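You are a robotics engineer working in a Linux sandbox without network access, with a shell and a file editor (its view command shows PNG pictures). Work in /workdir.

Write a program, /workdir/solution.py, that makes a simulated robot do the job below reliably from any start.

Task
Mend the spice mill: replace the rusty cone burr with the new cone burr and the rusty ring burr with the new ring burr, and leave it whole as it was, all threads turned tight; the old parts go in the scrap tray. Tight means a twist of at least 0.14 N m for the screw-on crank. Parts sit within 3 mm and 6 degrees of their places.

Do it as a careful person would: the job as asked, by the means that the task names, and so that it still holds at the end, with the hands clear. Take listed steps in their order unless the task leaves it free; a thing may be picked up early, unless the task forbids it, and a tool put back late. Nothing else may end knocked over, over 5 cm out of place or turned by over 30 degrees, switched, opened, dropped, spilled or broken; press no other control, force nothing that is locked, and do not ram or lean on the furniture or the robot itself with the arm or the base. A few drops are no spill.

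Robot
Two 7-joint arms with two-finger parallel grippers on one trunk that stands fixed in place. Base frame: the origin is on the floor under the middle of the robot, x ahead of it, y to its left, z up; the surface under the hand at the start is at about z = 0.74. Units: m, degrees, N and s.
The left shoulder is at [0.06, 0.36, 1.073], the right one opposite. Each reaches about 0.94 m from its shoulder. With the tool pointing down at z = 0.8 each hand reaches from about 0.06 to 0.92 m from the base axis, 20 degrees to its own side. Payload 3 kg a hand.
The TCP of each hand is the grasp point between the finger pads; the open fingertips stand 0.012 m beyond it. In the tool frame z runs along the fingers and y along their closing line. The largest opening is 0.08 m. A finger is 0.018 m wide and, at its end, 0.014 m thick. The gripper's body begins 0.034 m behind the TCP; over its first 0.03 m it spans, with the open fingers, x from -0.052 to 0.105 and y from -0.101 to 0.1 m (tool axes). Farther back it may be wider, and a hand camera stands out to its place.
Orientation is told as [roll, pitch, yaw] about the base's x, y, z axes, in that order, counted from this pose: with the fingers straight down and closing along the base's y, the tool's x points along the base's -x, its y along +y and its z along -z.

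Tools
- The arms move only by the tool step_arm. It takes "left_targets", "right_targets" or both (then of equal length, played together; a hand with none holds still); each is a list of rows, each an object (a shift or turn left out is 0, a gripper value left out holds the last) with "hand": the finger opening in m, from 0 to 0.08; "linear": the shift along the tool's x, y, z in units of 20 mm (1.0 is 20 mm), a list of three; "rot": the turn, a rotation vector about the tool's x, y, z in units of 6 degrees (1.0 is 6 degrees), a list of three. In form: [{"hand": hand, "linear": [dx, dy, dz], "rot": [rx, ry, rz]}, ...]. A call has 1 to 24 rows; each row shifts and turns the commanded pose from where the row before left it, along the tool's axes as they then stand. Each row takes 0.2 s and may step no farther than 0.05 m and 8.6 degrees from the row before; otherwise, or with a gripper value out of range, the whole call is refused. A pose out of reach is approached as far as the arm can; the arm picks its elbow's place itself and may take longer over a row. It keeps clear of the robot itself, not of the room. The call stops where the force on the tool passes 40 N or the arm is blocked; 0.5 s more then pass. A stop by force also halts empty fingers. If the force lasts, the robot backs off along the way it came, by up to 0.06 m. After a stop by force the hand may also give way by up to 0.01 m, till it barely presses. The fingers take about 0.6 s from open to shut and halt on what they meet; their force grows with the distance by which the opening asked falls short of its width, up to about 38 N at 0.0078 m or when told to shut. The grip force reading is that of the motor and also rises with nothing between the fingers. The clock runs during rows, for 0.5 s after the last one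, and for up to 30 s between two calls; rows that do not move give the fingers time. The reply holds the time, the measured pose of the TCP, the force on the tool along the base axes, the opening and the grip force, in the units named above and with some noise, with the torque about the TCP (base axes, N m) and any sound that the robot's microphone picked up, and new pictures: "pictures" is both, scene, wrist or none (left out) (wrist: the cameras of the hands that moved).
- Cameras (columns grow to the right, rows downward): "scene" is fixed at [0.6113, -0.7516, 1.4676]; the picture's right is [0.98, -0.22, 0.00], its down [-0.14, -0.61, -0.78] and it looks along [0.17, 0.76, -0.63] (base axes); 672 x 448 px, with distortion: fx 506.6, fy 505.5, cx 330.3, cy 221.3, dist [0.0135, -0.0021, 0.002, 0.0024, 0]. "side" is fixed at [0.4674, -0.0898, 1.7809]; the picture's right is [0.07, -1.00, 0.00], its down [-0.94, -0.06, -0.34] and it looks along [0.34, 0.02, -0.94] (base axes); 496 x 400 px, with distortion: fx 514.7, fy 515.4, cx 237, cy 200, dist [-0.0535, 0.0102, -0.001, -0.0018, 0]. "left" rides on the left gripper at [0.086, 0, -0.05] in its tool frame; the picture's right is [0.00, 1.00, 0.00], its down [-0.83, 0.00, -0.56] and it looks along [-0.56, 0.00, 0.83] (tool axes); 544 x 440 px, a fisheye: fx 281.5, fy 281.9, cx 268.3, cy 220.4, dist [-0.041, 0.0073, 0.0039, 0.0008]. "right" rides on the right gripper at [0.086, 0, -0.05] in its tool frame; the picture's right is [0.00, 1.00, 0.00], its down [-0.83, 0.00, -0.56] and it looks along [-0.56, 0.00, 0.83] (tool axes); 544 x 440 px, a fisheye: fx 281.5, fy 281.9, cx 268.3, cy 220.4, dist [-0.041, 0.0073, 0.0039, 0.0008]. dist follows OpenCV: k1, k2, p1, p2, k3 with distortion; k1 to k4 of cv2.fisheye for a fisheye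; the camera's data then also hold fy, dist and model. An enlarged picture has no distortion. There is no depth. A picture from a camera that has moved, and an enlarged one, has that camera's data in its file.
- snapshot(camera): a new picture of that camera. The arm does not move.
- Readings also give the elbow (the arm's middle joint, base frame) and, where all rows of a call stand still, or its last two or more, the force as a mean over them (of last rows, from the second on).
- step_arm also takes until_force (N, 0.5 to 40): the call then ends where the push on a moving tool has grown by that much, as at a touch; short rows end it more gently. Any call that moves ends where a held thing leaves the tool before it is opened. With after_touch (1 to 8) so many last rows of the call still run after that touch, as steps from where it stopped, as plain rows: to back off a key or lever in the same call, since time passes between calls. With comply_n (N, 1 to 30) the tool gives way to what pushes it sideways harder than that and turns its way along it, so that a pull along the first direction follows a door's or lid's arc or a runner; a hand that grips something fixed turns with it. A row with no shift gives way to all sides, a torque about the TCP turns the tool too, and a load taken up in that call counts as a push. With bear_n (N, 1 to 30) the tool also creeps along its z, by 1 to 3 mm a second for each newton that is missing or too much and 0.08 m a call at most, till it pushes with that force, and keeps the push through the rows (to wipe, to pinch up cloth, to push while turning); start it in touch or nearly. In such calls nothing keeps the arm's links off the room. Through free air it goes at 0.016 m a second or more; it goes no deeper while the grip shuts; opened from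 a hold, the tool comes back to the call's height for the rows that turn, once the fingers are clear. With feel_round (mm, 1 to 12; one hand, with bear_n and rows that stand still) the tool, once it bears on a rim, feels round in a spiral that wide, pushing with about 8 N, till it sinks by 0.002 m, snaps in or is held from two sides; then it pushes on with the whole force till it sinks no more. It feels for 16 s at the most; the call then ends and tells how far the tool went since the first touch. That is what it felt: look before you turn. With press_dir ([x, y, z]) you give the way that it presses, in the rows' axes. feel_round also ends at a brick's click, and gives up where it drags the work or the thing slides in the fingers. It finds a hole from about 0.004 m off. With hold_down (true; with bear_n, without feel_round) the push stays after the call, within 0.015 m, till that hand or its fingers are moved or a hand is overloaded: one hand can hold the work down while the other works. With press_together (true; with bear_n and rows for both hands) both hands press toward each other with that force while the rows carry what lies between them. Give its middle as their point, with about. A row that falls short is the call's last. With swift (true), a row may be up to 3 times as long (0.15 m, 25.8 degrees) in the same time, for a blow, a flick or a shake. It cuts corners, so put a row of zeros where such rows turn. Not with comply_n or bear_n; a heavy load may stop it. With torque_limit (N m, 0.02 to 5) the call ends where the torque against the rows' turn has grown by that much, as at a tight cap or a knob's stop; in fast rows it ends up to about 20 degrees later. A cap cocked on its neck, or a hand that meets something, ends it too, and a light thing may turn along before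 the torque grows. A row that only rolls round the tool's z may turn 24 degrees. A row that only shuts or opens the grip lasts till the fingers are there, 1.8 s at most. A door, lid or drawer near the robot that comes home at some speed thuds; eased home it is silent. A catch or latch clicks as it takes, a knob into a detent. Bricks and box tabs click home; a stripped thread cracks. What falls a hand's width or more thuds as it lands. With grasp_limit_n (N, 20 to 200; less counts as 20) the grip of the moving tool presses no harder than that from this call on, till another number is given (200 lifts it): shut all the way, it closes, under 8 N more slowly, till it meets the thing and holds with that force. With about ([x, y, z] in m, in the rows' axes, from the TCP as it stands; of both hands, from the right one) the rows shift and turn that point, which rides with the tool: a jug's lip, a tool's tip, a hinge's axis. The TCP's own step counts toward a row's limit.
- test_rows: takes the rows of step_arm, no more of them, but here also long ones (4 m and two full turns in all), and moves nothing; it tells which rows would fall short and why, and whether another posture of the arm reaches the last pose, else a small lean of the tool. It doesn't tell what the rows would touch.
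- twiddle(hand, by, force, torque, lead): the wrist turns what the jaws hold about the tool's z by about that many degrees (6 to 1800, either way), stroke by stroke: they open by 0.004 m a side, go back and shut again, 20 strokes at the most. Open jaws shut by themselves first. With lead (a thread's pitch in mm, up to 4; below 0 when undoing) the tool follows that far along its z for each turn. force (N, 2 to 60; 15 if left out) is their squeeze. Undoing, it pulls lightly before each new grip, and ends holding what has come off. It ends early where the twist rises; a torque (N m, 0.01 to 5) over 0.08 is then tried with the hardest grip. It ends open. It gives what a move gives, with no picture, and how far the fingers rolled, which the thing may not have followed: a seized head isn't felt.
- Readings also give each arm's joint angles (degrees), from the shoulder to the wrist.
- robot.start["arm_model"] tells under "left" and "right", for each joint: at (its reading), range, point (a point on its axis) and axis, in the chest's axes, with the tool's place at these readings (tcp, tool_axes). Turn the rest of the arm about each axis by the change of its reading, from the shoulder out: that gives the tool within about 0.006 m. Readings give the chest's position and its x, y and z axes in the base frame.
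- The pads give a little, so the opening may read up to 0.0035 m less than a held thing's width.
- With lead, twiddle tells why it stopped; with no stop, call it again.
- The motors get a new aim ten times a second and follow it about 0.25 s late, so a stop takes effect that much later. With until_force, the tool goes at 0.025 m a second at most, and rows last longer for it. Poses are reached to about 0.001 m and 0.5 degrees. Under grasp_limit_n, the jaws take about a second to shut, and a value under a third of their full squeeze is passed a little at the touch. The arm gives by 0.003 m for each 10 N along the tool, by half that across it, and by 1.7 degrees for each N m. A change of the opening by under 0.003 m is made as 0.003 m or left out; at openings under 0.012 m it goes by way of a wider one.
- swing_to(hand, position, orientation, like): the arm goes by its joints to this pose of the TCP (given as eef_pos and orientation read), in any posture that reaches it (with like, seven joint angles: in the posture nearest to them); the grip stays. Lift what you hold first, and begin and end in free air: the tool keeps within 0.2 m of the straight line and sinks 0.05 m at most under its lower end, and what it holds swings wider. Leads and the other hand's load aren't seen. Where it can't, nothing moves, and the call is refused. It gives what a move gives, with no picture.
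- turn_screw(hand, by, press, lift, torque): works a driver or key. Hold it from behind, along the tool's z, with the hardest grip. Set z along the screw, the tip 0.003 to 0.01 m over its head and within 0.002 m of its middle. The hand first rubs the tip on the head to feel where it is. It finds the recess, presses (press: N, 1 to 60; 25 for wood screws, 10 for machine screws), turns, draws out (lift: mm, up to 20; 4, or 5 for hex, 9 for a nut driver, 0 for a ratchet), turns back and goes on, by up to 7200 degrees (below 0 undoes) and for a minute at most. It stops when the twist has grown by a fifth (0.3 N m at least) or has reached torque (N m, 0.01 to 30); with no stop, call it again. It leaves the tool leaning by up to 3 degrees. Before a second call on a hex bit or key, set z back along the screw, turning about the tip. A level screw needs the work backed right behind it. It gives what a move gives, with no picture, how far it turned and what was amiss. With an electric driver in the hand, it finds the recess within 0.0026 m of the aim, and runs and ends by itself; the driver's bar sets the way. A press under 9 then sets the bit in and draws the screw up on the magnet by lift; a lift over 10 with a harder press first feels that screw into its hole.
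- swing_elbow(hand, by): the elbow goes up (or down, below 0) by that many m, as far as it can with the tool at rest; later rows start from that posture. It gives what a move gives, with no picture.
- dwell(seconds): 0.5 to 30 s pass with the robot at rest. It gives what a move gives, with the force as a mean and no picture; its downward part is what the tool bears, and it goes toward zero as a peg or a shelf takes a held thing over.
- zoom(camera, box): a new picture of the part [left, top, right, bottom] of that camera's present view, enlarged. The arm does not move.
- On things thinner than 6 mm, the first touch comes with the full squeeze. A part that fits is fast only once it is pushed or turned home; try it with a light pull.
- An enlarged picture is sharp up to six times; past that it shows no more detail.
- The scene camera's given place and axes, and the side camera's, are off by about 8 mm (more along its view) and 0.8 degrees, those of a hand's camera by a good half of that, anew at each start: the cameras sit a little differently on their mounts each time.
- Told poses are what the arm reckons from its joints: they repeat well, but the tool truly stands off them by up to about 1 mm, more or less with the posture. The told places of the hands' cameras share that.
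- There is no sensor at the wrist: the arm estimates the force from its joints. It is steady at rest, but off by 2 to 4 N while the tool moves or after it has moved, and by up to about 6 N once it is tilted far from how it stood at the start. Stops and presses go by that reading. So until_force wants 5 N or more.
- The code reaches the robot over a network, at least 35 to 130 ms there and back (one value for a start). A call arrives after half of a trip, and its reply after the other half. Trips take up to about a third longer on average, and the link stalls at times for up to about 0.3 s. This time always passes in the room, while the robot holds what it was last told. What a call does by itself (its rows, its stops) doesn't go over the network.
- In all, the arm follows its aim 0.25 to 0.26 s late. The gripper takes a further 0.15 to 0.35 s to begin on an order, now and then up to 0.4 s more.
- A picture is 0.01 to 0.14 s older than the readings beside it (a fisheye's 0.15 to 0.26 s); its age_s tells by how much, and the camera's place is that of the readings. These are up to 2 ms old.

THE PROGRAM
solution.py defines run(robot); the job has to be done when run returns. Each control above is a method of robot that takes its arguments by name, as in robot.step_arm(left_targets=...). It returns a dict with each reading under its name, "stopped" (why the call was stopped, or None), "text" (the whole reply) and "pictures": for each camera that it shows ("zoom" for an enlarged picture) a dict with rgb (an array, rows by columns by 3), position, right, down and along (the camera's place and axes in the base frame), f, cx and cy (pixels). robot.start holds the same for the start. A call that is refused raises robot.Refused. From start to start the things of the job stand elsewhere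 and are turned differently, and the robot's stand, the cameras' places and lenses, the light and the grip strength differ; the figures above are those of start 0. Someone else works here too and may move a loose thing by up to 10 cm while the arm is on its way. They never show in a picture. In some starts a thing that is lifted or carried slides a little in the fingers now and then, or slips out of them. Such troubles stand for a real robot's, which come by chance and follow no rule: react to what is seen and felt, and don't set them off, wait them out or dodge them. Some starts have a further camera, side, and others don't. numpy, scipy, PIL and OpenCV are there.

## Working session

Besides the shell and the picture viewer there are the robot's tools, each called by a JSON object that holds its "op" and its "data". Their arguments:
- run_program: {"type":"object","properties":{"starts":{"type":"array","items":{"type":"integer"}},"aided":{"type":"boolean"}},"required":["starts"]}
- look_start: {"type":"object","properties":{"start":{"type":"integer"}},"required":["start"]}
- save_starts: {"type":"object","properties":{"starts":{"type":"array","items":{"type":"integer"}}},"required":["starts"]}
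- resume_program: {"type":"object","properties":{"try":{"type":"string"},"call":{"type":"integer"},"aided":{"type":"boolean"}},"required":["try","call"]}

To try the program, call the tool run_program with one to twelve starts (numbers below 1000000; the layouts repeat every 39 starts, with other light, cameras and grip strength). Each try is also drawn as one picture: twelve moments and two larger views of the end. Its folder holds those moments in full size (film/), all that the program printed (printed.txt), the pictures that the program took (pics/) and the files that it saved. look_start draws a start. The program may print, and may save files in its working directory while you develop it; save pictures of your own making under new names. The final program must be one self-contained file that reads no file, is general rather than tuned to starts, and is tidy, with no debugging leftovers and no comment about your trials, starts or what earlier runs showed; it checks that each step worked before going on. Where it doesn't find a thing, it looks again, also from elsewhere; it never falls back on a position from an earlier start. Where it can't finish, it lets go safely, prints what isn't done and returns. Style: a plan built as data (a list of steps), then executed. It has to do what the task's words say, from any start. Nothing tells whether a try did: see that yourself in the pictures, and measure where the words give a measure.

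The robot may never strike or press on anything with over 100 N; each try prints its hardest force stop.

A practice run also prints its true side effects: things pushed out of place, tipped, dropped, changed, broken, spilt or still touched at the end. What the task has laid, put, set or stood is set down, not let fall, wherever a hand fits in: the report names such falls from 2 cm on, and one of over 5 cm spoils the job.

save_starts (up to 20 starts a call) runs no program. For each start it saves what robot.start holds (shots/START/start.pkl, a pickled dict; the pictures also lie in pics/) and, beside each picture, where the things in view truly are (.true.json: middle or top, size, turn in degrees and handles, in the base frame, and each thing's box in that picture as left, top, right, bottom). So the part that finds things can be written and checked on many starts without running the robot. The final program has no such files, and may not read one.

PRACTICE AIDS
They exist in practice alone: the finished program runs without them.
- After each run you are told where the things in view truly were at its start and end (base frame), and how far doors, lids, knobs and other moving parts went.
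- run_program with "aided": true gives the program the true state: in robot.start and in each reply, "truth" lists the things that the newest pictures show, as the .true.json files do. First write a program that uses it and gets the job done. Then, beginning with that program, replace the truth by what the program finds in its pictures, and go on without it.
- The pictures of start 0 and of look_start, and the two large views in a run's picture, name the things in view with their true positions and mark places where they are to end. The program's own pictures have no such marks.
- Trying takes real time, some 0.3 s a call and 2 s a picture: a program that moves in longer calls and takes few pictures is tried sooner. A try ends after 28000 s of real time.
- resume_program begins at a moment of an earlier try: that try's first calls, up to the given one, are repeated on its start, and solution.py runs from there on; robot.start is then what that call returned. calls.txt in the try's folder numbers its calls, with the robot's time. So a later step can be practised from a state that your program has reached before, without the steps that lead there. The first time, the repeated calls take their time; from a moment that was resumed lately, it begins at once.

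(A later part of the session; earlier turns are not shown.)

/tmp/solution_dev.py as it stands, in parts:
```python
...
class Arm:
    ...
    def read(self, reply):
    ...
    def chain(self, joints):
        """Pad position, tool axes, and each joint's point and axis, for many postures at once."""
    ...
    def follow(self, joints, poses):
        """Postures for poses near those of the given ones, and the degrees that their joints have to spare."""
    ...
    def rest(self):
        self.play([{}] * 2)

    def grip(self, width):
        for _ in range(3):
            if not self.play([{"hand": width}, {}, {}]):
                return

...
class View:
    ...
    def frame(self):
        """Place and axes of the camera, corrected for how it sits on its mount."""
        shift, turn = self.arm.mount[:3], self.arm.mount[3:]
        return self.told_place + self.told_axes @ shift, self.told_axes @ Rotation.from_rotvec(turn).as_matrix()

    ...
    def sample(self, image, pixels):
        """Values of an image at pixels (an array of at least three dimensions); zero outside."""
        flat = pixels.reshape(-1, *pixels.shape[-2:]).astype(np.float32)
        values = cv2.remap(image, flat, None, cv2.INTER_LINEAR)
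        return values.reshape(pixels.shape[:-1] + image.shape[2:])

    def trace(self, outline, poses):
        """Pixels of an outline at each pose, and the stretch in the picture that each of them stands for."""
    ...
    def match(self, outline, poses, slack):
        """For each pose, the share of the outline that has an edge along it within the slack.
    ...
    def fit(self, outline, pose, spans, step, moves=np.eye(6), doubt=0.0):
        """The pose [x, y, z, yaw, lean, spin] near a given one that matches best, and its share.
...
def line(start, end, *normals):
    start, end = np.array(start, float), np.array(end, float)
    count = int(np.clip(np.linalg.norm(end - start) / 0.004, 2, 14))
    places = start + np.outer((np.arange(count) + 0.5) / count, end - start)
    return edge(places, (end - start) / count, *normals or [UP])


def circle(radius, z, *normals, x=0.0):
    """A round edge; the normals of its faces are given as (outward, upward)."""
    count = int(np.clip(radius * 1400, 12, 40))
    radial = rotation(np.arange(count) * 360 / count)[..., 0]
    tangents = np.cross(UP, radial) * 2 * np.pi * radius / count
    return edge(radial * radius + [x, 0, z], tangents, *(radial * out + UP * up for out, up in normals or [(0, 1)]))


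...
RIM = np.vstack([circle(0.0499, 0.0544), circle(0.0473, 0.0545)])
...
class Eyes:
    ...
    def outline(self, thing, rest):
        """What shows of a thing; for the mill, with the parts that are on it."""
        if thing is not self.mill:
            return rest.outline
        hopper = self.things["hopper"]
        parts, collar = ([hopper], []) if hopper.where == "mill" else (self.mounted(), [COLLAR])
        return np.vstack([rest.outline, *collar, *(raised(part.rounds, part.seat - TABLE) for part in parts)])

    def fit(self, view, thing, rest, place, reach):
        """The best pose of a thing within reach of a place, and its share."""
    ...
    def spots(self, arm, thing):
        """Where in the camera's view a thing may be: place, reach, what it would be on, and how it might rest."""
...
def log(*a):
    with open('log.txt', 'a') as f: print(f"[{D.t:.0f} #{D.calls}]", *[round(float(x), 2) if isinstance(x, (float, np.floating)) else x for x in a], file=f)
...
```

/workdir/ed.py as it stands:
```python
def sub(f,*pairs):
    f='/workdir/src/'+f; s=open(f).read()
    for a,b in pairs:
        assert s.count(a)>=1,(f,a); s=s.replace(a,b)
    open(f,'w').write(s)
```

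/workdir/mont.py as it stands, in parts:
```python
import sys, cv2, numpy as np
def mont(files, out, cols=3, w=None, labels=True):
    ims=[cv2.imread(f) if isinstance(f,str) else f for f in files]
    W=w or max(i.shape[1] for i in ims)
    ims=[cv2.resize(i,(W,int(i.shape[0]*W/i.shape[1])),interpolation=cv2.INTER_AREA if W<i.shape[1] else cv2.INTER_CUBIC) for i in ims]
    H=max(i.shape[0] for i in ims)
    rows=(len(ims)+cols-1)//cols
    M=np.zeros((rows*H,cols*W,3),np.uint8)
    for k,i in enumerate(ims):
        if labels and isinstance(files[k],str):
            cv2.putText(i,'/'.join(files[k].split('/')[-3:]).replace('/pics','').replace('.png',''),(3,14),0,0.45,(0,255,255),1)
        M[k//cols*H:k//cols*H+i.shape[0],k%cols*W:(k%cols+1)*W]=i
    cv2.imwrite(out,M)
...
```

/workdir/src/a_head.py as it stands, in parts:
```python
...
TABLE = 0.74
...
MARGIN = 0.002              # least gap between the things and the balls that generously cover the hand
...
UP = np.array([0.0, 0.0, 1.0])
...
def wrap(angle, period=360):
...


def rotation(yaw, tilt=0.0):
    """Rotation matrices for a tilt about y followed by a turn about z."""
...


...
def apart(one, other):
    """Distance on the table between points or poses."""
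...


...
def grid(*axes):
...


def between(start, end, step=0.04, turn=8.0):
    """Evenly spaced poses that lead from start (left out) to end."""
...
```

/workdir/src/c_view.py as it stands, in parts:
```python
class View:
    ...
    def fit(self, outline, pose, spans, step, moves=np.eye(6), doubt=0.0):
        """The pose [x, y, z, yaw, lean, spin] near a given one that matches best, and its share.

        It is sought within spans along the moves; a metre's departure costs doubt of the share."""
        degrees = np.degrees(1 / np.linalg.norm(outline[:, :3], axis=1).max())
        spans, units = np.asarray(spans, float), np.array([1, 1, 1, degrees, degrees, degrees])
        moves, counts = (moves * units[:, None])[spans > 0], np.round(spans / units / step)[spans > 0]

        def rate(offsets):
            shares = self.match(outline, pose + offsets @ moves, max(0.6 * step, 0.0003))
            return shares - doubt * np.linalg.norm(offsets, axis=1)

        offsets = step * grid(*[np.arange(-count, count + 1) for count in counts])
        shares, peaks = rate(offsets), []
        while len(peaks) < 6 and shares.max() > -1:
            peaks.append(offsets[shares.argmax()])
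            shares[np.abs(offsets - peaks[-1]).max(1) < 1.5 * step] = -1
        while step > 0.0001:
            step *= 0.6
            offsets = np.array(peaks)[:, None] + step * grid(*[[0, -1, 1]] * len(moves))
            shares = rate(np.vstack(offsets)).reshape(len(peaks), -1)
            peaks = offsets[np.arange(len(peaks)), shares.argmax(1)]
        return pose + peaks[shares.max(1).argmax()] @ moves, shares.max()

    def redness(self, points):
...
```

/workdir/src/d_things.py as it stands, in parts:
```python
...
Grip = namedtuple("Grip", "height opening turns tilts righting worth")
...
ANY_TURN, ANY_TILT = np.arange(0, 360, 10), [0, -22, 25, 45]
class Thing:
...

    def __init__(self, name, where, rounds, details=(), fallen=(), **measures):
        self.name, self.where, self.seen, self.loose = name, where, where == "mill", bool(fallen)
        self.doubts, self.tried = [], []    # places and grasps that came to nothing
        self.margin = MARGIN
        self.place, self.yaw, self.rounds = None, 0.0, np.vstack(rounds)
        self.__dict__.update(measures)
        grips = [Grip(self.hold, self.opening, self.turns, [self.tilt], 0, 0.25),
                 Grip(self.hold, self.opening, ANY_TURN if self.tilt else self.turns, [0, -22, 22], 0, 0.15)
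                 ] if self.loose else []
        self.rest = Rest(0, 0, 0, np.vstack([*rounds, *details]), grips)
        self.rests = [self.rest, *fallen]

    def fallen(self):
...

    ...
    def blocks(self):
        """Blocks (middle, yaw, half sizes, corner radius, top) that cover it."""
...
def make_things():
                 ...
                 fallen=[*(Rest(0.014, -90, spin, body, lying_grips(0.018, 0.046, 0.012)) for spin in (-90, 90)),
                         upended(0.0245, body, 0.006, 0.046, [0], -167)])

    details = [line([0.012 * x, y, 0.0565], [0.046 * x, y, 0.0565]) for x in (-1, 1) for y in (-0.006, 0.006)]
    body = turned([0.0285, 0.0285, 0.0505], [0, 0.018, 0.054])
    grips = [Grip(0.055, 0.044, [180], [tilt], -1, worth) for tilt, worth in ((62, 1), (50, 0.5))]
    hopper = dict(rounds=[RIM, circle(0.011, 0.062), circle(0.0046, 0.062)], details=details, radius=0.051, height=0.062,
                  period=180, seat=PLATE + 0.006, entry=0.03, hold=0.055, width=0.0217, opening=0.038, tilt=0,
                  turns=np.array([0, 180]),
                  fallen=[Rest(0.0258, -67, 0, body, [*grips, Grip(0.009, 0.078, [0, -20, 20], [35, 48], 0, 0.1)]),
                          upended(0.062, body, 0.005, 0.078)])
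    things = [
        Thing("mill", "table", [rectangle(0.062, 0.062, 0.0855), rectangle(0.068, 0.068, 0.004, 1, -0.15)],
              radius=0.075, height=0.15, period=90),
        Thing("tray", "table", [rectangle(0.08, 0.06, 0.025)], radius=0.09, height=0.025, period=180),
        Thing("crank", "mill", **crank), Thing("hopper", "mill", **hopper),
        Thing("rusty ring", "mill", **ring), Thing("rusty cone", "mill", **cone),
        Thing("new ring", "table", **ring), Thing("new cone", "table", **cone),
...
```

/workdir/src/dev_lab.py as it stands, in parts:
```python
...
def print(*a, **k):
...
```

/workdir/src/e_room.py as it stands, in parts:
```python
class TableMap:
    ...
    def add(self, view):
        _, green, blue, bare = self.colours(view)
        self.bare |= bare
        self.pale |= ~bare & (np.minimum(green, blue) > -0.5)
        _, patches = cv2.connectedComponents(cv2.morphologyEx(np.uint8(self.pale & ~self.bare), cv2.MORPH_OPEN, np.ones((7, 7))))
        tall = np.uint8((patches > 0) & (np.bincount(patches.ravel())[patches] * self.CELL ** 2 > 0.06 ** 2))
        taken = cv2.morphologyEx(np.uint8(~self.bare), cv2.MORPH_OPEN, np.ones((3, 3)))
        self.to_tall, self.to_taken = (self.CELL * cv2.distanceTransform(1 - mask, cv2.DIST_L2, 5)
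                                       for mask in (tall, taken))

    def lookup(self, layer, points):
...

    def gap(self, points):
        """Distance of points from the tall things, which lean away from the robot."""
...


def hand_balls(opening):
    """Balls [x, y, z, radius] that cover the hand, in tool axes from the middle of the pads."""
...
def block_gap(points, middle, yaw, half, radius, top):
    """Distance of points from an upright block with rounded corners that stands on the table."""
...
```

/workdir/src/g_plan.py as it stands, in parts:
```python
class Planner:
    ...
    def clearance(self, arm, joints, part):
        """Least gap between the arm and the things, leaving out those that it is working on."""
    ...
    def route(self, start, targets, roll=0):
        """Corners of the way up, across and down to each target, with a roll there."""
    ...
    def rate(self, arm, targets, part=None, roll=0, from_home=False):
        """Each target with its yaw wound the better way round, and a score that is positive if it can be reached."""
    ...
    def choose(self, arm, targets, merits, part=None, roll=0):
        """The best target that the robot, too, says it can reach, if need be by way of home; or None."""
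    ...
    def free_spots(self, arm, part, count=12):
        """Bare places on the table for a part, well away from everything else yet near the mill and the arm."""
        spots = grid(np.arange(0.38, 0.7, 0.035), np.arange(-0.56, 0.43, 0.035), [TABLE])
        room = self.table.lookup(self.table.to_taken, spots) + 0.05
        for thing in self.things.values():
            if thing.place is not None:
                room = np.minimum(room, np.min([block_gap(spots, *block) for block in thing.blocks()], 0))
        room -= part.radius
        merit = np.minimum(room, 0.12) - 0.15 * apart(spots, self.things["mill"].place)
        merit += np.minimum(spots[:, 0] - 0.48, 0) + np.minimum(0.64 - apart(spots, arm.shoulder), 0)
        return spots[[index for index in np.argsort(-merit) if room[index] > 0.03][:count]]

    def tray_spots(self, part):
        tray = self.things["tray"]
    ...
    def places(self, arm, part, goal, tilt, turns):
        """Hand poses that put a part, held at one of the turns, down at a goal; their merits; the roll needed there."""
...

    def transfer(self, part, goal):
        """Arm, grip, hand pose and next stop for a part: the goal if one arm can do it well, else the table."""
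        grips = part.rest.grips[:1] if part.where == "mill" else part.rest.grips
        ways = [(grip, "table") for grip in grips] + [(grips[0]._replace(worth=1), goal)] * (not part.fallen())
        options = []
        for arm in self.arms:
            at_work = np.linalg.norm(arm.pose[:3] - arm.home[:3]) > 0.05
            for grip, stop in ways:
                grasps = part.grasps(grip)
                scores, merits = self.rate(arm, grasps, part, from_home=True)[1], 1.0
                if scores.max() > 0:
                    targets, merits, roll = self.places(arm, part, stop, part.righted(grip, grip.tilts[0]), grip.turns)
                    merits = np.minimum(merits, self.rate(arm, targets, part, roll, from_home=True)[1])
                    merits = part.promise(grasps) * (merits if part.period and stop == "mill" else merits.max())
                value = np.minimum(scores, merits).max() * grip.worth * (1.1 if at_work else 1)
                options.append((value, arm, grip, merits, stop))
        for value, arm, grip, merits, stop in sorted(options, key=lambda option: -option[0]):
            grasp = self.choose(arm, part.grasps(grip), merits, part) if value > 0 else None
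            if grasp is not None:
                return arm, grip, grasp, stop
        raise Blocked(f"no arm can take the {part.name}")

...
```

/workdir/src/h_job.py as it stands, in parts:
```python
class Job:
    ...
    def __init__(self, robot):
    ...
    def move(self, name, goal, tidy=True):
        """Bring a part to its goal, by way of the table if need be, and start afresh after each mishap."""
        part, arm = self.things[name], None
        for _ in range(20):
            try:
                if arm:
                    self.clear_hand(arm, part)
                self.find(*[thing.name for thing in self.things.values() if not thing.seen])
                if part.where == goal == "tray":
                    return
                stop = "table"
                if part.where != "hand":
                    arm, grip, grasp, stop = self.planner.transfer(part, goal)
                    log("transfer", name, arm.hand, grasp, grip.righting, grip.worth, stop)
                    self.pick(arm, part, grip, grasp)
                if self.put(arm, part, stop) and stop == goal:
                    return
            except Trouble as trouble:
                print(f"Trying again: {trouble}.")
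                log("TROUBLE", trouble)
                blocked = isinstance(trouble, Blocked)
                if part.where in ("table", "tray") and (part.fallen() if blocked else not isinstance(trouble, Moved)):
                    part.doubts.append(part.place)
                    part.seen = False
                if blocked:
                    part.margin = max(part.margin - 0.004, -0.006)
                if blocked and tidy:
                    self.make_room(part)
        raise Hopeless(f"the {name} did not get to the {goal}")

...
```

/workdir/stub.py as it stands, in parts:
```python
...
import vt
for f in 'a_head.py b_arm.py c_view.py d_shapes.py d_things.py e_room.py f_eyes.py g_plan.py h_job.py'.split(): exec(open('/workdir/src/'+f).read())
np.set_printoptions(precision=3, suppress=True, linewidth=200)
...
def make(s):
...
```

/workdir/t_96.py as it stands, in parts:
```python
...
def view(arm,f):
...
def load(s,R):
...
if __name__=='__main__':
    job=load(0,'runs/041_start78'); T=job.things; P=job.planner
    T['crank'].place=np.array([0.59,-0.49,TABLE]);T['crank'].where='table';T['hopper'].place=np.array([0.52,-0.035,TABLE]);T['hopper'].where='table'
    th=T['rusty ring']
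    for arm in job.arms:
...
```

```bash
cd /workdir; cat > t_78.py <<'EOF'
from t_96 import *
from mont import mont
ims=[]
for R in 'runs/030_start39','runs/041_start78':
    job=load(0,R); T=job.things; P=job.planner
    ims.append(np.dstack([job.table.to_tall==0,job.table.pale,job.table.bare]).astype(np.uint8)*200)
    T['crank'].place=np.array([0.59,-0.49,TABLE]);T['crank'].where='table';T['hopper'].place=np.array([0.52,-0.035,TABLE]);T['hopper'].where='table'
    th=T['rusty ring']; arm=job.arms[1]
    for tg in ([0.736,0.169,0.766,-160,45],[0.736,0.169,0.766,-120,45],[0.736,0.169,0.766,120,45],[0.794,-0.103,0.85,-180,45]):
        tg=np.array([tg]); joints=arm.home_joints[None]; cs=P.route(arm.home,tg); ms=99
        for leg in range(1,4):
            for poses in between(cs[leg-1],cs[leg],0.04,15):
                joints,sp=arm.follow(joints,poses); ms=min(ms,sp[0])
        place,tool,jp,ja=arm.chain(joints); balls=hand_balls(th.opening)
        fore=[jp[:,4]*(1-b)+jp[:,3]*b+s*ja[:,5] for b in (0,0.3) for s in(-0.06,0.06)]
        pts=np.hstack([place[:,None]+balls[:,:3]@tool.swapaxes(1,2),np.stack(fore,1)])[0]; rad=np.r_[balls[:,3],[0.065]*4]
        gl=job.table.gap(pts)-rad
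        print(tg,'spare',round(ms),'leaf',round(gl.min()*1e3),gl.argmin(),pts[gl.argmin()],P.clearance(arm,joints,th),joints.round())
    ims+=[cv2.imread(R+'/pics/004_left.png')]
mont(ims,'m1.png',2,500)
EOF
python3 t_78.py
```

```text
[[   0.736    0.169    0.766 -160.      45.   ]] spare 30 leaf -65 26 [0.484 0.244 1.002] [-0.065] [[  17.   48.   -0.   98. -100.   25.  -51.]]
[[   0.736    0.169    0.766 -120.      45.   ]] spare 30 leaf -65 26 [0.487 0.135 0.991] [-0.065] [[ 24.  54.  -0.  86. -60.  54. -52.]]
[[  0.736   0.169   0.766 120.     45.   ]] spare 30 leaf -65 27 [0.488 0.261 1.   ] [-0.065] [[13. 48.  0. 98. 90. 31. 53.]]
[[   0.794   -0.103    0.85  -180.      45.   ]] spare 29 leaf -36 26 [0.5   0.031 0.988] [-0.036] [[  33.   65.   -0.   59.  -56.   28. -102.]]
[[   0.736    0.169    0.766 -160.      45.   ]] spare 30 leaf -65 26 [0.484 0.244 1.002] [-0.065] [[  17.   48.   -0.   98. -100.   25.  -51.]]
[[   0.736    0.169    0.766 -120.      45.   ]] spare 30 leaf -65 26 [0.487 0.135 0.991] [-0.065] [[ 24.  54.  -0.  86. -60.  54. -52.]]
[[  0.736   0.169   0.766 120.     45.   ]] spare 30 leaf -65 27 [0.488 0.261 1.   ] [-0.065] [[13. 48.  0. 98. 90. 31. 53.]]
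[[   0.794   -0.103    0.85  -180.      45.   ]] spare 29 leaf -36 26 [0.5   0.031 0.988] [-0.036] [[  33.   65.   -0.   59.  -56.   28. -102.]]
```

View /workdir/m1.png

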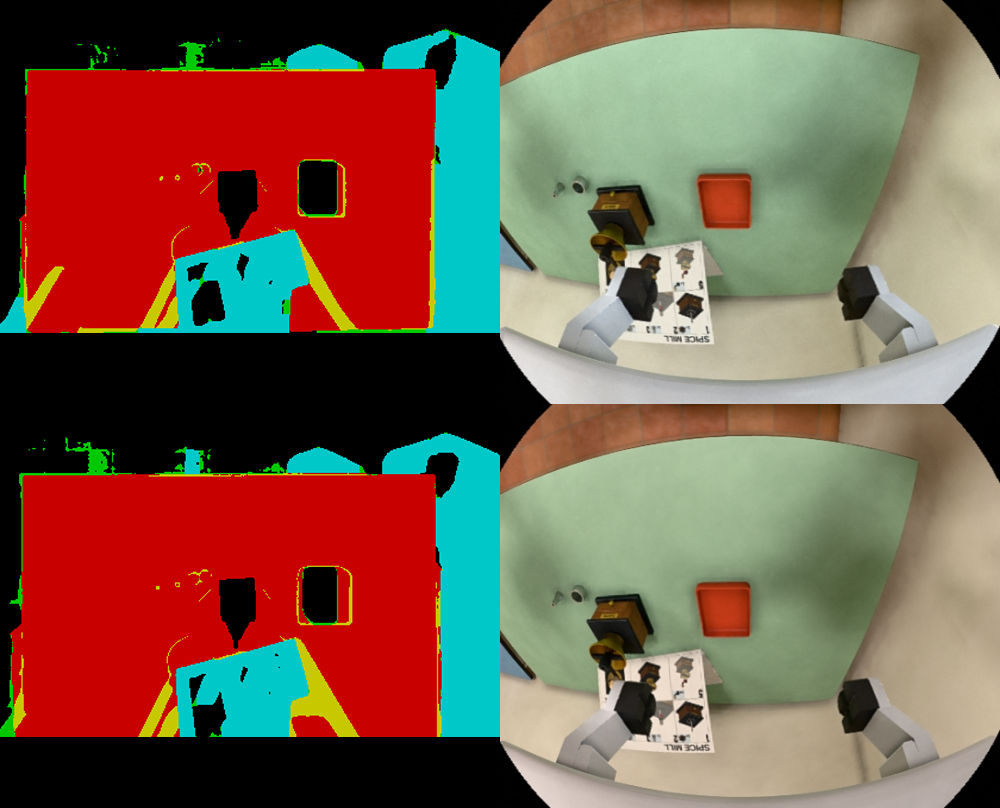

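```bash
cd /workdir; python3 - <<'EOF'
from ed import sub
sub('e_room.py',('''        self.pale |= ~bare & (np.minimum(green, blue) > -0.5)
''','''        self.pale |= ~bare & (np.minimum(green, blue) > -0.5) & (self.cells[..., 0] > 0.55)
'''))
EOF
python3 t_96.py
```

```text
right pick [([0.79, -0.1, 0.85, -87.0, 45.0], 0.98), ([0.79, -0.1, 0.85, -97.0, 45.0], 0.97), ([0.79, -0.1, 0.85, -107.0, 45.0], 0.97)]
right tray [([0.74, 0.17, 0.77, 180.0, 45.0], 0.4), ([0.78, 0.17, 0.77, 220.0, 45.0], 0.27), ([0.78, 0.17, 0.77, 200.0, 45.0], 0.06)]
left pick [([0.79, -0.1, 0.85, -187.0, 45.0], 0.95), ([0.79, -0.1, 0.85, -197.0, 45.0], 0.95), ([0.79, -0.1, 0.85, -207.0, 45.0], 0.94)]
left tray [([0.78, 0.19, 0.77, 80.0, 45.0], 0.98), ([0.78, 0.19, 0.77, 100.0, 45.0], 0.97), ([0.78, 0.15, 0.77, -100.0, 45.0], 0.62)]
0 right [0] [([0.24, 0.43, 0.8, -271.0, 0.0], -30.89), ([0.24, 0.43, 0.8, 269.0, 0.0], -30.9)]
0 right [0, -22, 22] [([0.24, 0.43, 0.8, 269.0, 22.0], -0.24), ([0.24, 0.43, 0.8, 89.0, -22.0], -0.28), ([0.24, 0.43, 0.8, -271.0, 22.0], -3.7)]
0 left [0] [([0.24, 0.43, 0.8, -271.0, 0.0], -3.7), ([0.24, 0.43, 0.8, 269.0, 0.0], -3.7)]
0 left [0, -22, 22] [([0.24, 0.43, 0.8, -271.0, 0.0], -3.7), ([0.24, 0.43, 0.8, -271.0, -22.0], -3.7), ([0.24, 0.43, 0.8, -271.0, 22.0], -3.7)]
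-180 right [-27] [([0.24, 0.43, 0.8, 19.0, -27.0], 0.99), ([0.24, 0.43, 0.8, 29.0, -27.0], 0.99), ([0.24, 0.43, 0.8, 39.0, -27.0], 0.99)]
-180 right [0, -22, 25, 45] [([0.24, 0.43, 0.8, 269.0, 25.0], -0.18), ([0.24, 0.43, 0.8, 89.0, -22.0], -0.28), ([0.24, 0.43, 0.8, 269.0, 45.0], -3.7)]
-180 right [0, -22, 25, 45] [([0.24, 0.43, 0.8, 19.0, -22.0], 0.99), ([0.24, 0.43, 0.8, 29.0, -22.0], 0.99), ([0.24, 0.43, 0.8, 39.0, -22.0], 0.98)]
-180 left [-27] [([0.24, 0.43, 0.8, -201.0, -27.0], -0.15), ([0.24, 0.43, 0.8, -191.0, -27.0], -0.15), ([0.24, 0.43, 0.8, -181.0, -27.0], -0.15)]
-180 left [0, -22, 25, 45] [([0.24, 0.43, 0.8, 89.0, 45.0], -0.08), ([0.24, 0.43, 0.8, -271.0, 0.0], -3.7), ([0.24, 0.43, 0.8, -271.0, -22.0], -3.7)]
-180 left [0, -22, 25, 45] [([0.24, 0.43, 0.8, 19.0, 45.0], 0.31), ([0.24, 0.43, 0.8, 29.0, 45.0], 0.31), ([0.24, 0.43, 0.8, 9.0, 45.0], 0.3)]
[[-164.  164.]
 [ -99.   99.]
 [-164.  164.]
 [   6.  174.]
 [-164.  164.]
 [ -33.  179.]
 [-209.  119.]] [ -5.756 -30.843  -0.215 144.217  -0.12   66.635  -5.891]
```

```bash
cd /workdir; grep " sight hopper" runs/041_start88/log.txt | sed 's/  */ /g' | cut -c1-100; grep zoom runs/041_start88/calls.txt | awk '$2>225 && $2<262'; grep -h " sight hopper" runs/0[34][01]_start*/log.txt | sed 's/\[ */[/g; s/  */ /g' | awk '{y=$9; if (y>8||y<-8) print}' | cut -c1-90 | awk '{split($1,a,"["); if (a[2]>100) print}'
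```

```text
[39 #27] sight hopper 0.69 [ 0. -0.24 0. -21.042 0. 0. ]
[67 #45] sight hopper 0.78 [ 0. 0.177 0. -0.322 0. 0. ]
[233 #142] sight hopper 0.62 [ 0.333 -0.177 0. 85.312 0. 0. ]
[255 #157] sight hopper 0.69 [ 0.084 0.14 0. -84.746 0. 0. ]
[285 #176] sight hopper 0.73 [ 0.869 0.14 0. -0.292 0. 0. ]
[504 #310] sight hopper 0.84 [-0.415 -0.295 0. -0.043 0. 0. ]
[508 #313] sight hopper 0.72 [0.353 0.295 0. 0.295 0. 0. ]
[541 #335] sight hopper 0.67 [ 0.14 0.177 0. -0.499 0. 0. ]
152 227.8 s zoom
156 233.4 s zoom
168 249.6 s zoom
172 255.2 s zoom
[506 #316] sight hopper 0.06 [8.124 -12.233 0. 40.209 0. 0. ]
[233 #142] sight hopper 0.62 [0.333 -0.177 0. 85.312 0. 0. ]
[255 #157] sight hopper 0.69 [0.084 0.14 0. -84.746 0. 0. ]
```

```bash
cd /workdir; P=runs/041_start88/pics; ls $P | grep zoom.png | head -22 | tr '\n' ' '; grep zoom runs/041_start88/calls.txt | awk '$2>37 && $2<68' | tr '\n' ' '; python3 - <<'EOF'
from mont import mont
import glob,re
c=[l.split() for l in open('runs/041_start88/calls.txt') if 'zoom' in l]
n=[x[0] for x in c if 38.5<float(x[1])<39.6][1:2]+['152','156','172']
mont([f'runs/041_start88/pics/{int(k):03d}_zoom.png' for k in n],'m1.png',2,480)
EOF
```

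```text
006_zoom.png 007_zoom.png 015_zoom.png 022_zoom.png 031_zoom.png 035_zoom.png 036_zoom.png 037_zoom.png 038_zoom.png 046_zoom.png 049_zoom.png 053_zoom.png 056_zoom.png 060_zoom.png 063_zoom.png 064_zoom.png 065_zoom.png 067_zoom.png 072_zoom.png 073_zoom.png 074_zoom.png 075_zoom.png 29 39.5 s zoom 30 39.7 s zoom 31 41.4 s zoom 32 41.7 s zoom 38 51.3 s zoom 41 53.6 s zoom 44 57.3 s zoom 47 61.0 s zoom 50 64.0 s zoom 53 67.5 s zoom 54 67.7 s zoom [ WARN:0@0.008] global loadsave.cpp:275 findDecoder imread_('runs/041_start88/pics/152_zoom.png'): can't open/read file: check file path/integrity
[ WARN:0@0.008] global loadsave.cpp:275 findDecoder imread_('runs/041_start88/pics/156_zoom.png'): can't open/read file: check file path/integrity
[ WARN:0@0.008] global loadsave.cpp:275 findDecoder imread_('runs/041_start88/pics/172_zoom.png'): can't open/read file: check file path/integrity
Traceback (most recent call last):
  File "<stdin>", line 5, in <module>
  File "/workdir/mont.py", line 5, in mont
    ims=[cv2.resize(i,(W,int(i.shape[0]*W/i.shape[1])),interpolation=cv2.INTER_AREA if W<i.shape[1] else cv2.INTER_CUBIC) for i in ims]
                             ^^^^^^^
AttributeError: 'NoneType' object has no attribute 'shape'
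```

View /workdir/m1.png

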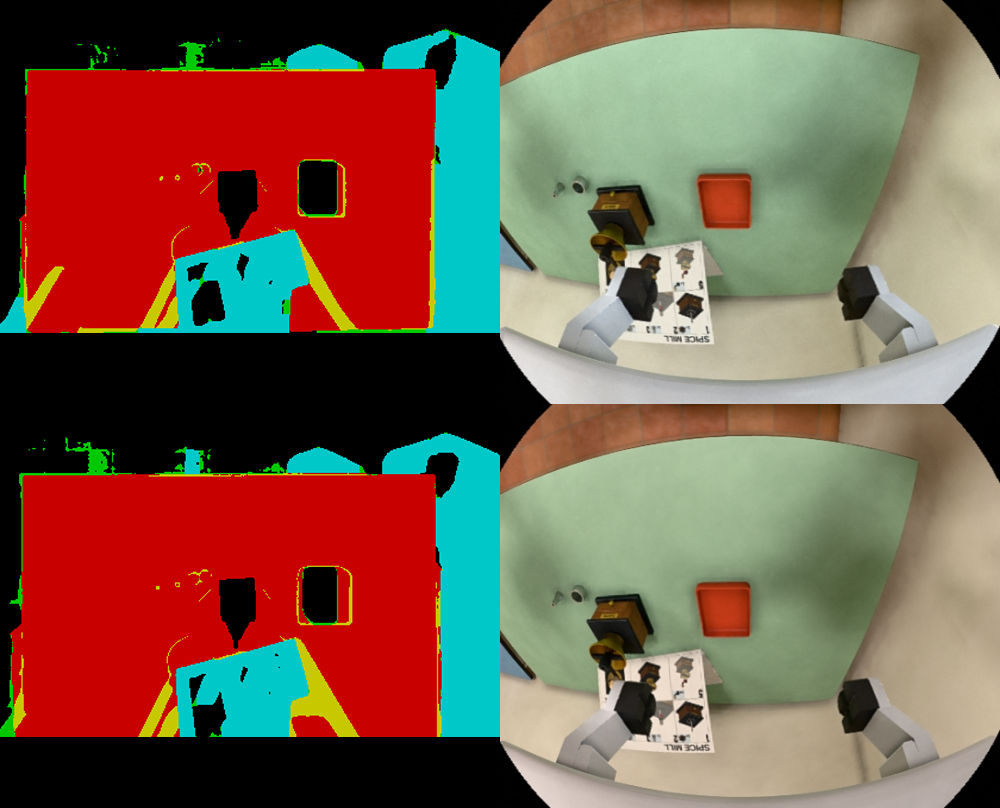

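```bash
cd /workdir; P=runs/041_start88/pics; ls $P | grep zoom.png | tr '\n' ' ' | sed 's/_zoom.png//g'; echo; cat $P/006_zoom.json | head -c 600; echo; grep -c zoom runs/041_start88/calls.txt;  grep zoom runs/041_start88/calls.txt | cat -n | awk '$3>225 && $3<262'
```

```text
006 007 015 022 031 035 036 037 038 046 049 053 056 060 063 064 065 067 072 073 074 075 077 079 084 086 167 169 176 181 186 199 203 215 219 225 235 239 253 254 258 267 272 275 291 292 296 304 310 313 326 327 329 337 346 350 361 362 366 373 379 382 393 394 399 406 411 415 426 427 430 497 508 517 526 
{"position": [0.3562, -0.3201, 1.2013], "right": [-0.0001, 1.0, -0.0028], "down": [0.7388, 0.002, 0.6739], "along": [0.6739, -0.0021, -0.7388], "f": 982.5, "cx": -79.9, "cy": 179.5, "age_s": 0.221}
75
    30	152 227.8 s zoom
    31	156 233.4 s zoom
    32	168 249.6 s zoom
    33	172 255.2 s zoom
```

```bash
cd /workdir; P=runs/041_start88/pics; python3 mont.py m1.png 2 480 $P/037_zoom.png $P/181_zoom.png $P/186_zoom.png $P/203_zoom.png
```

```text
(no output)
```

View /workdir/m1.png

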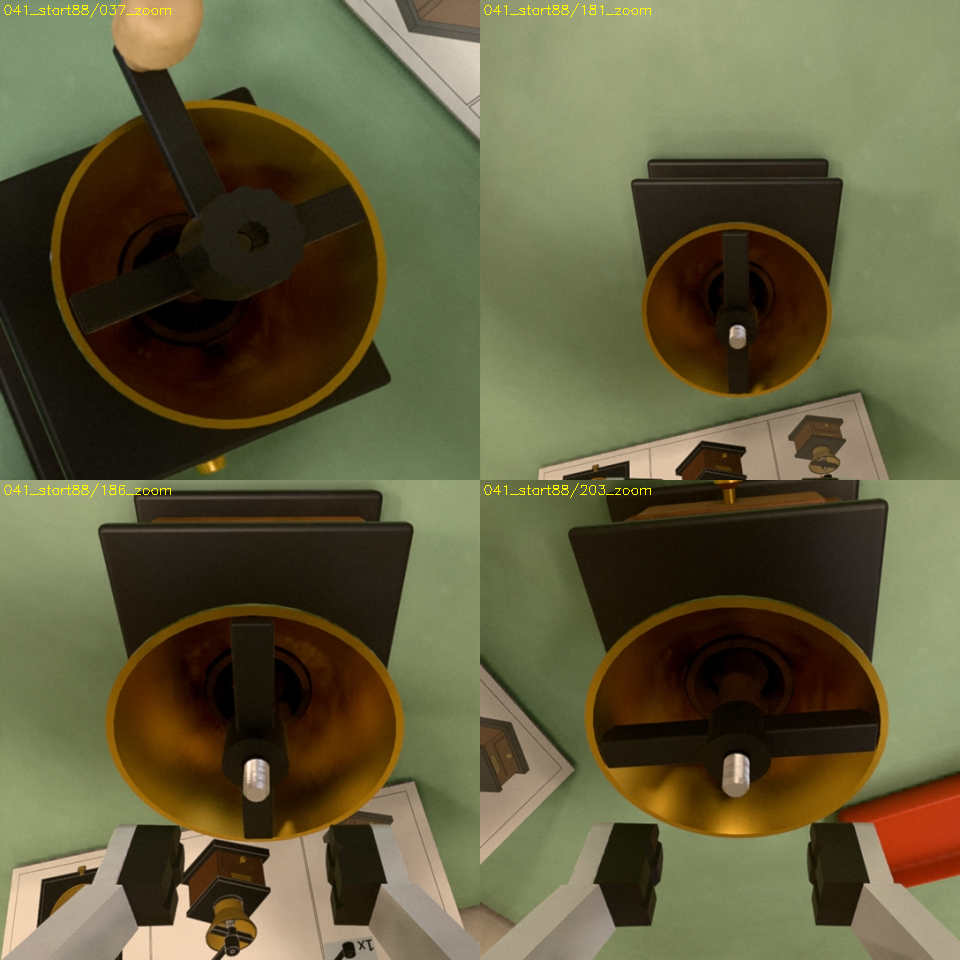

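```bash
cd /workdir; cat > t_88.py <<'EOF'
from t_96 import *
job=make(10); arm=job.arms[0]; th=job.things['hopper']
for n in ('186','203'):
    v=view(arm,f'runs/041_start88/pics/{n}_zoom')
    p,s=v.fit(RIM,np.array([0.792,-0.11,th.seat,0,0,0]),[0.015,0.015,0.015,0,0,0],0.003); print(p,s)
    ys=np.arange(-111,69,6.); P=np.tile(p,(len(ys),1)); P[:,3]=ys
    for slack in (0.0018,0.0003): print(slack,(v.match(th.rest.outline,P,slack)*100).round().astype(int))
    print(v.fit(th.rest.outline,P[15],[0.015,0.015,0,90,0,0],0.003))
    im=v.rgb.copy(); im[np.linalg.norm(v.edges,axis=-1)>0.3]=(0,255,0)
    px,st=v.trace(np.float32(th.rest.outline),P[15:16])
    for q in px[0]: cv2.circle(im,(int(q[0]),int(q[1])),2,(255,0,255),-1)
    cv2.imwrite(f'm_{n}.png',im[...,::-1])
EOF
python3 t_88.py; python3 mont.py m1.png 2 600 m_186.png m_203.png
```

```text
[ 0.786 -0.113  0.833  0.     0.     0.   ] 0.7799743413925171
0.0018 [80 79 78 76 76 77 77 76 73 73 74 72 73 72 78 87 77 75 77 76 77 77 77 78 77 77 78 79 80 81]
0.0003 [62 62 62 60 62 61 60 60 60 59 60 58 59 61 61 66 60 60 59 60 61 60 61 60 61 61 61 61 63 64]
(array([  0.786,  -0.113,   0.833, -20.957,   0.   ,   0.   ]), np.float64(0.6598441004753113))
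[ 0.794 -0.116  0.833  0.     0.     0.   ] 0.7280493974685669
0.0018 [69 68 71 74 74 74 74 74 76 76 78 80 80 81 85 89 82 81 80 77 76 77 75 72 73 74 72 71 72 72]
0.0003 [55 53 56 58 54 58 57 56 57 57 57 59 57 57 58 69 57 58 57 58 58 57 57 57 56 57 56 55 55 56]
(array([  0.794,  -0.116,   0.833, -20.957,   0.   ,   0.   ]), np.float64(0.6868733167648315))
```

View /workdir/m1.png

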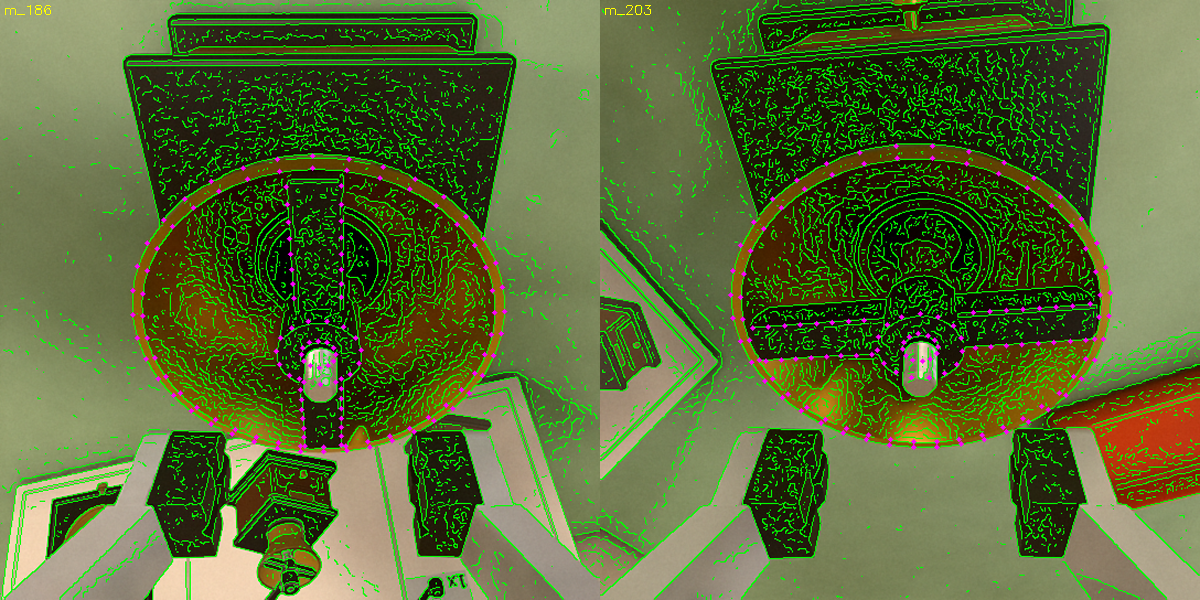

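```bash
cd /workdir; cat > t_yaw.py <<'EOF'
from t_96 import *
import os,re
job=make(10); arm=job.arms[0]; th=job.things['hopper']
def shares(v,outline,poses,slack):
    distance = np.linalg.norm(poses[:, :3].mean(0) - v.frame()[0]+outline[:,:3].mean(0))
    blur = max(slack * v.focal[0] / distance, 1.0)
    field = cv2.GaussianBlur(v.edges, (0, 0), blur) * float(blur * np.sqrt(2 * np.pi))
    field /= np.maximum(np.linalg.norm(field, axis=-1, keepdims=True), 1)
    pixels, stretch = v.trace(np.float32(outline), poses)
    stretch, edges = (pairs.view(np.complex64)[..., 0] for pairs in (stretch, v.sample(field, pixels)))
    length = np.abs(stretch) + 1e-9; doubled = stretch ** 2 / length
    support = -(doubled * edges.conj()).real / length
    met, whole = ((w * length).sum(1).clip(0) ** 2 - np.abs((w * doubled).sum(1)) ** 2 for w in (support, 1))
    return np.sqrt(met.clip(0)/whole), (support*length).sum(1)/length.sum(1)
out=[]
for R in sorted(glob.glob('runs/041_start*')+glob.glob('runs/040_start*')):
    zs=[float(l.split()[1]) for l in open(R+'/calls.txt') if 'zoom' in l]; ps=sorted(glob.glob(R+'/pics/*_zoom.png'))
    if len(zs)!=len(ps) or R[-2:] in('96',): continue
    for l in open(R+'/log.txt'):
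        if ' sight hopper ' not in l: continue
        t=float(l[1:].split()[0]); c=[i for i,z in enumerate(zs) if abs(z-t)<0.9]
        best=None
        for i in c:
            v=view(arm,ps[i][:-4]); pl,ax=v.frame(); ray=ax@np.r_[(v.size/2-v.centre)/v.focal,1]
            if v.focal[0]<300: continue
            for z in (th.seat,TABLE):
                q=pl+ray*(z+0.037-pl[2])/ray[2]
                p,s=v.fit(RIM,np.array([q[0],q[1],z,0,0,0]),[0.021,0.021,0.009,0,0,0],0.003)
                if best is None or s>best[0]: best=s,p,v
        if best is None or best[0]<0.5: continue
        s,p,v=best; ys=np.arange(0,180,1.5); P=np.tile(p,(len(ys),1)); P[:,3]=ys
        row=[]; _,b=shares(v,th.rest.outline[len(th.rounds):],P,0.0005); y0=ys[b.argmax()]; near=np.abs(wrap(ys-y0,180))<10
        for slack in (0.0018,0.0003):
            g,a=shares(v,th.rest.outline,P,slack)
            row+=[x[near].max()-x[~near].max() for x in (g,a)]
        out.append(row+[t<100])
out=np.array(out); print(len(out))
for k,n in enumerate(['geo coarse','plain coarse','geo fine','plain fine']):
    print(n,np.sort(out[:,k])[:10],np.median(out[:,k]),'calib',np.sort(out[out[:,4]>0,k])[:5])
EOF
timeout 570 python3 t_yaw.py
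```

```text
146
geo coarse [0.042 0.045 0.045 0.047 0.047 0.049 0.049 0.05  0.051 0.051] 0.082995564 calib [0.07  0.081 0.082 0.083 0.084]
plain coarse [0.058 0.06  0.065 0.066 0.067 0.069 0.072 0.072 0.072 0.073] 0.08989033 calib [0.065 0.078 0.078 0.079 0.08 ]
geo fine [0.006 0.007 0.012 0.014 0.014 0.016 0.017 0.018 0.02  0.02 ] 0.049222022 calib [0.014 0.017 0.024 0.026 0.026]
plain fine [0.012 0.015 0.023 0.023 0.024 0.024 0.026 0.03  0.03  0.031] 0.05965793 calib [0.012 0.015 0.023 0.023 0.024]/workdir/t_yaw.py:14: RuntimeWarning: invalid value encountered in divide
  return np.sqrt(met.clip(0)/whole), (support*length).sum(1)/length.sum(1)
/workdir/t_yaw.py:14: RuntimeWarning: invalid value encountered in sqrt
  return np.sqrt(met.clip(0)/whole), (support*length).sum(1)/length.sum(1)
/workdir/t_yaw.py:14: RuntimeWarning: divide by zero encountered in divide
  return np.sqrt(met.clip(0)/whole), (support*length).sum(1)/length.sum(1)
```

```bash
cd /workdir; python3 - <<'EOF'
s=open('t_yaw.py').read()
s=s.replace("        out.append(row+[t<100])","""        if s<0.7 or t<100: continue
        P=np.tile(p,(13,1)); P[:,3]=y0+np.arange(-6,7)*0.3
        out.append([[shares(v,np.vstack([line([0.014*x,y,z],[0.044*x,y,z]) for x in(-1,1) for y in (-w,w)]),P,0.0003)[1].max() for w in W] for z in Z])""")
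s=s.replace("out=[]","out=[]; W=np.arange(0.0048,0.0066,0.0002); Z=np.arange(0.053,0.0595,0.0007)").replace("+glob.glob('runs/040_start*')","")
s=s[:s.index('for k,n in enumerate')]+"print(W*1e3); [print(round(z*1e3,1),r.round(2)) for z,r in zip(Z,out.mean(0))]"
open('t_yaw2.py','w').write(s)
EOF
timeout 570 python3 t_yaw2.py 2>/dev/null
```

```text
41
[4.8 5.  5.2 5.4 5.6 5.8 6.  6.2 6.4 6.6]
53.0 [0.26 0.29 0.33 0.38 0.46 0.54 0.62 0.61 0.5  0.37]
53.7 [0.27 0.3  0.34 0.4  0.48 0.57 0.64 0.61 0.48 0.36]
54.4 [0.28 0.31 0.35 0.41 0.5  0.59 0.65 0.6  0.46 0.35]
55.1 [0.28 0.32 0.37 0.43 0.52 0.61 0.65 0.58 0.43 0.34]
55.8 [0.29 0.33 0.38 0.45 0.54 0.64 0.66 0.57 0.41 0.34]
56.5 [0.29 0.34 0.39 0.47 0.57 0.66 0.67 0.56 0.42 0.36]
57.2 [0.3  0.35 0.4  0.49 0.59 0.67 0.67 0.54 0.41 0.37]
57.9 [0.29 0.34 0.4  0.49 0.58 0.65 0.63 0.5  0.38 0.34]
58.6 [0.27 0.33 0.4  0.49 0.58 0.63 0.6  0.45 0.35 0.32]
59.3 [0.29 0.34 0.41 0.5  0.58 0.62 0.57 0.42 0.33 0.31]
```

```bash
cd /workdir; python3 - <<'EOF'
from ed import sub
sub('c_view.py',('''        while step > 0.0001:
            step *= 0.6
            offsets = np.array(peaks)[:, None] + step * grid(*[[0, -1, 1]] * len(moves))
            shares = rate(np.vstack(offsets)).reshape(len(peaks), -1)
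            peaks = offsets[np.arange(len(peaks)), shares.argmax(1)]
        return pose + peaks[shares.max(1).argmax()] @ moves, shares.max()
''','''        totals = np.zeros(len(peaks))
        while step > 0.0001:
            step *= 0.6
            offsets = np.array(peaks)[:, None] + step * grid(*[[0, -1, 1]] * len(moves))
            shares = rate(np.vstack(offsets)).reshape(len(peaks), -1)
            peaks = offsets[np.arange(len(peaks)), shares.argmax(1)]
            totals += shares.max(1)
        return pose + peaks[totals.argmax()] @ moves, shares[totals.argmax()].max()
'''))
sub('d_things.py',('''    def __init__(self, name, where, rounds, details=(), fallen=(), **measures):''','''    def __init__(self, name, where, rounds, details=(), fallen=(), other_turns=ANY_TURN, **measures):'''),
('''Grip(self.hold, self.opening, ANY_TURN if self.tilt else self.turns, [0, -22, 22], 0, 0.15)
                 ] if self.loose else []''','''Grip(self.hold, self.opening, other_turns, [0, -22, 22], 0, 0.15)] if self.loose else []'''),
('''                  turns=np.array([0, 180]),
''','''                  turns=np.array([0, 180]), other_turns=[0, 180, -20, 20, 160, 200],
'''),
('''        self.margin = MARGIN
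''','''        self.margin, self.goal = MARGIN, where
'''))
sub('g_plan.py',('''        """Bare places on the table for a part, well away from everything else yet near the mill and the arm."""
''','''        """Bare places on the table for a part, well away from everything else yet near the mill and the arm.

        A part that is only passing through goes where either arm can take it on."""
'''),
('''        merit += np.minimum(spots[:, 0] - 0.48, 0) + np.minimum(0.64 - apart(spots, arm.shoulder), 0)
''','''        merit += np.minimum(spots[:, 0] - 0.48, 0)
        for taker in [arm] if part.goal == "table" else self.arms:
            merit += np.minimum(0.64 - apart(spots, taker.shoulder), 0)
'''),
('''    def transfer(self, part, goal):
        """Arm, grip, hand pose and next stop for a part: the goal if one arm can do it well, else the table."""
''','''    def transfer(self, part):
        """Arm, grip, hand pose and next stop for a part: its goal if one arm can do it well, else the table."""
'''),
('''        ways = [(grip, "table") for grip in grips] + [(grips[0]._replace(worth=1), goal)] * (not part.fallen())
''','''        direct = [] if part.fallen() else grips[:1] if part.goal == "mill" else grips
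        ways = [(grip, "table") for grip in grips] + [(grip._replace(worth=4 * grip.worth), part.goal) for grip in direct]
'''))
sub('h_job.py',('''        part, arm = self.things[name], None
''','''        part, arm = self.things[name], None
        part.goal = goal
'''),('self.planner.transfer(part, goal)','self.planner.transfer(part)'))
EOF
./mk; cat > t_hand2.py <<'EOF'
from t_96 import *
import collections
rng=np.random.default_rng(int(sys.argv[1])); C=collections.Counter(); t0=time.time()
runs=sorted(glob.glob('runs/030_start*')+glob.glob('runs/040_start*'))
while time.time()-t0<270:
    R=runs[rng.integers(len(runs))]; s=int(R[-2:])%39; job=load(s,R); T=job.things; P=job.planner
    for n in ('crank','hopper'):
        T[n].where='hand'; T[n].goal='table'; sp=P.free_spots(job.arms[rng.integers(2)] if rng.random()<0.3 else job.arms[0],T[n])[0]; T[n].place=sp; T[n].where='table'
    name=rng.choice(['crank','hopper','new cone','new ring','rusty ring','rusty cone']); th=T[name]; th.where='table'
    th.goal='tray' if 'rusty' in name else 'mill'
    for k in range(200):
        th.yaw=rng.uniform(-180,180); th.place=np.array([rng.uniform(0.25,0.85),rng.uniform(-0.65,0.55),TABLE])
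        pts=th.rest.outline[:,:3]@rotation(th.yaw).T+th.place
        if job.table.lookup(job.table.to_tall,th.place)>th.radius and all(block_gap(pts,*b).min()>0.003 for o in T.values() if o is not th for b in o.blocks()): break
    p0=th.place.round(2); hist=[]
    for k in range(6):
        try: a,g,grasp,stop=P.transfer(th)
        except Blocked:
            hist.append('blocked'); th.margin=max(th.margin-0.004,-0.006); continue
        hist.append(a.hand[0]+str(int(grasp[4])))
        if stop==th.goal: break
        th.where='hand'; th.turn=grasp[3]-th.yaw
        tg,m,roll=P.places(a,th,stop,grasp[4],[th.turn]); t=P.choose(a,tg,m,th,roll); th.where='table'; th.margin=MARGIN
        if t is None: hist.append('noput'); continue
        th.place=t[:3]-th.hold*UP; th.yaw=t[3]-th.turn; hist.append(th.place[:2].round(2).tolist())
    else: print(s,name,p0,round(th.yaw),hist,'mill',job.mill.place[:2].round(2),flush=True); k='fail'
    C[k]+=1
print(C)
EOF
(python3 t_hand2.py 1 > /tmp/a1 2>&1 & python3 t_hand2.py 2 > /tmp/a2 2>&1; wait); cat /tmp/a1 /tmp/a2 | cut -c1-230
```

```text
1276 ../solution.py
Counter({0: 137, 1: 23})
Counter({0: 134, 1: 15, 2: 2, 3: 1})
```

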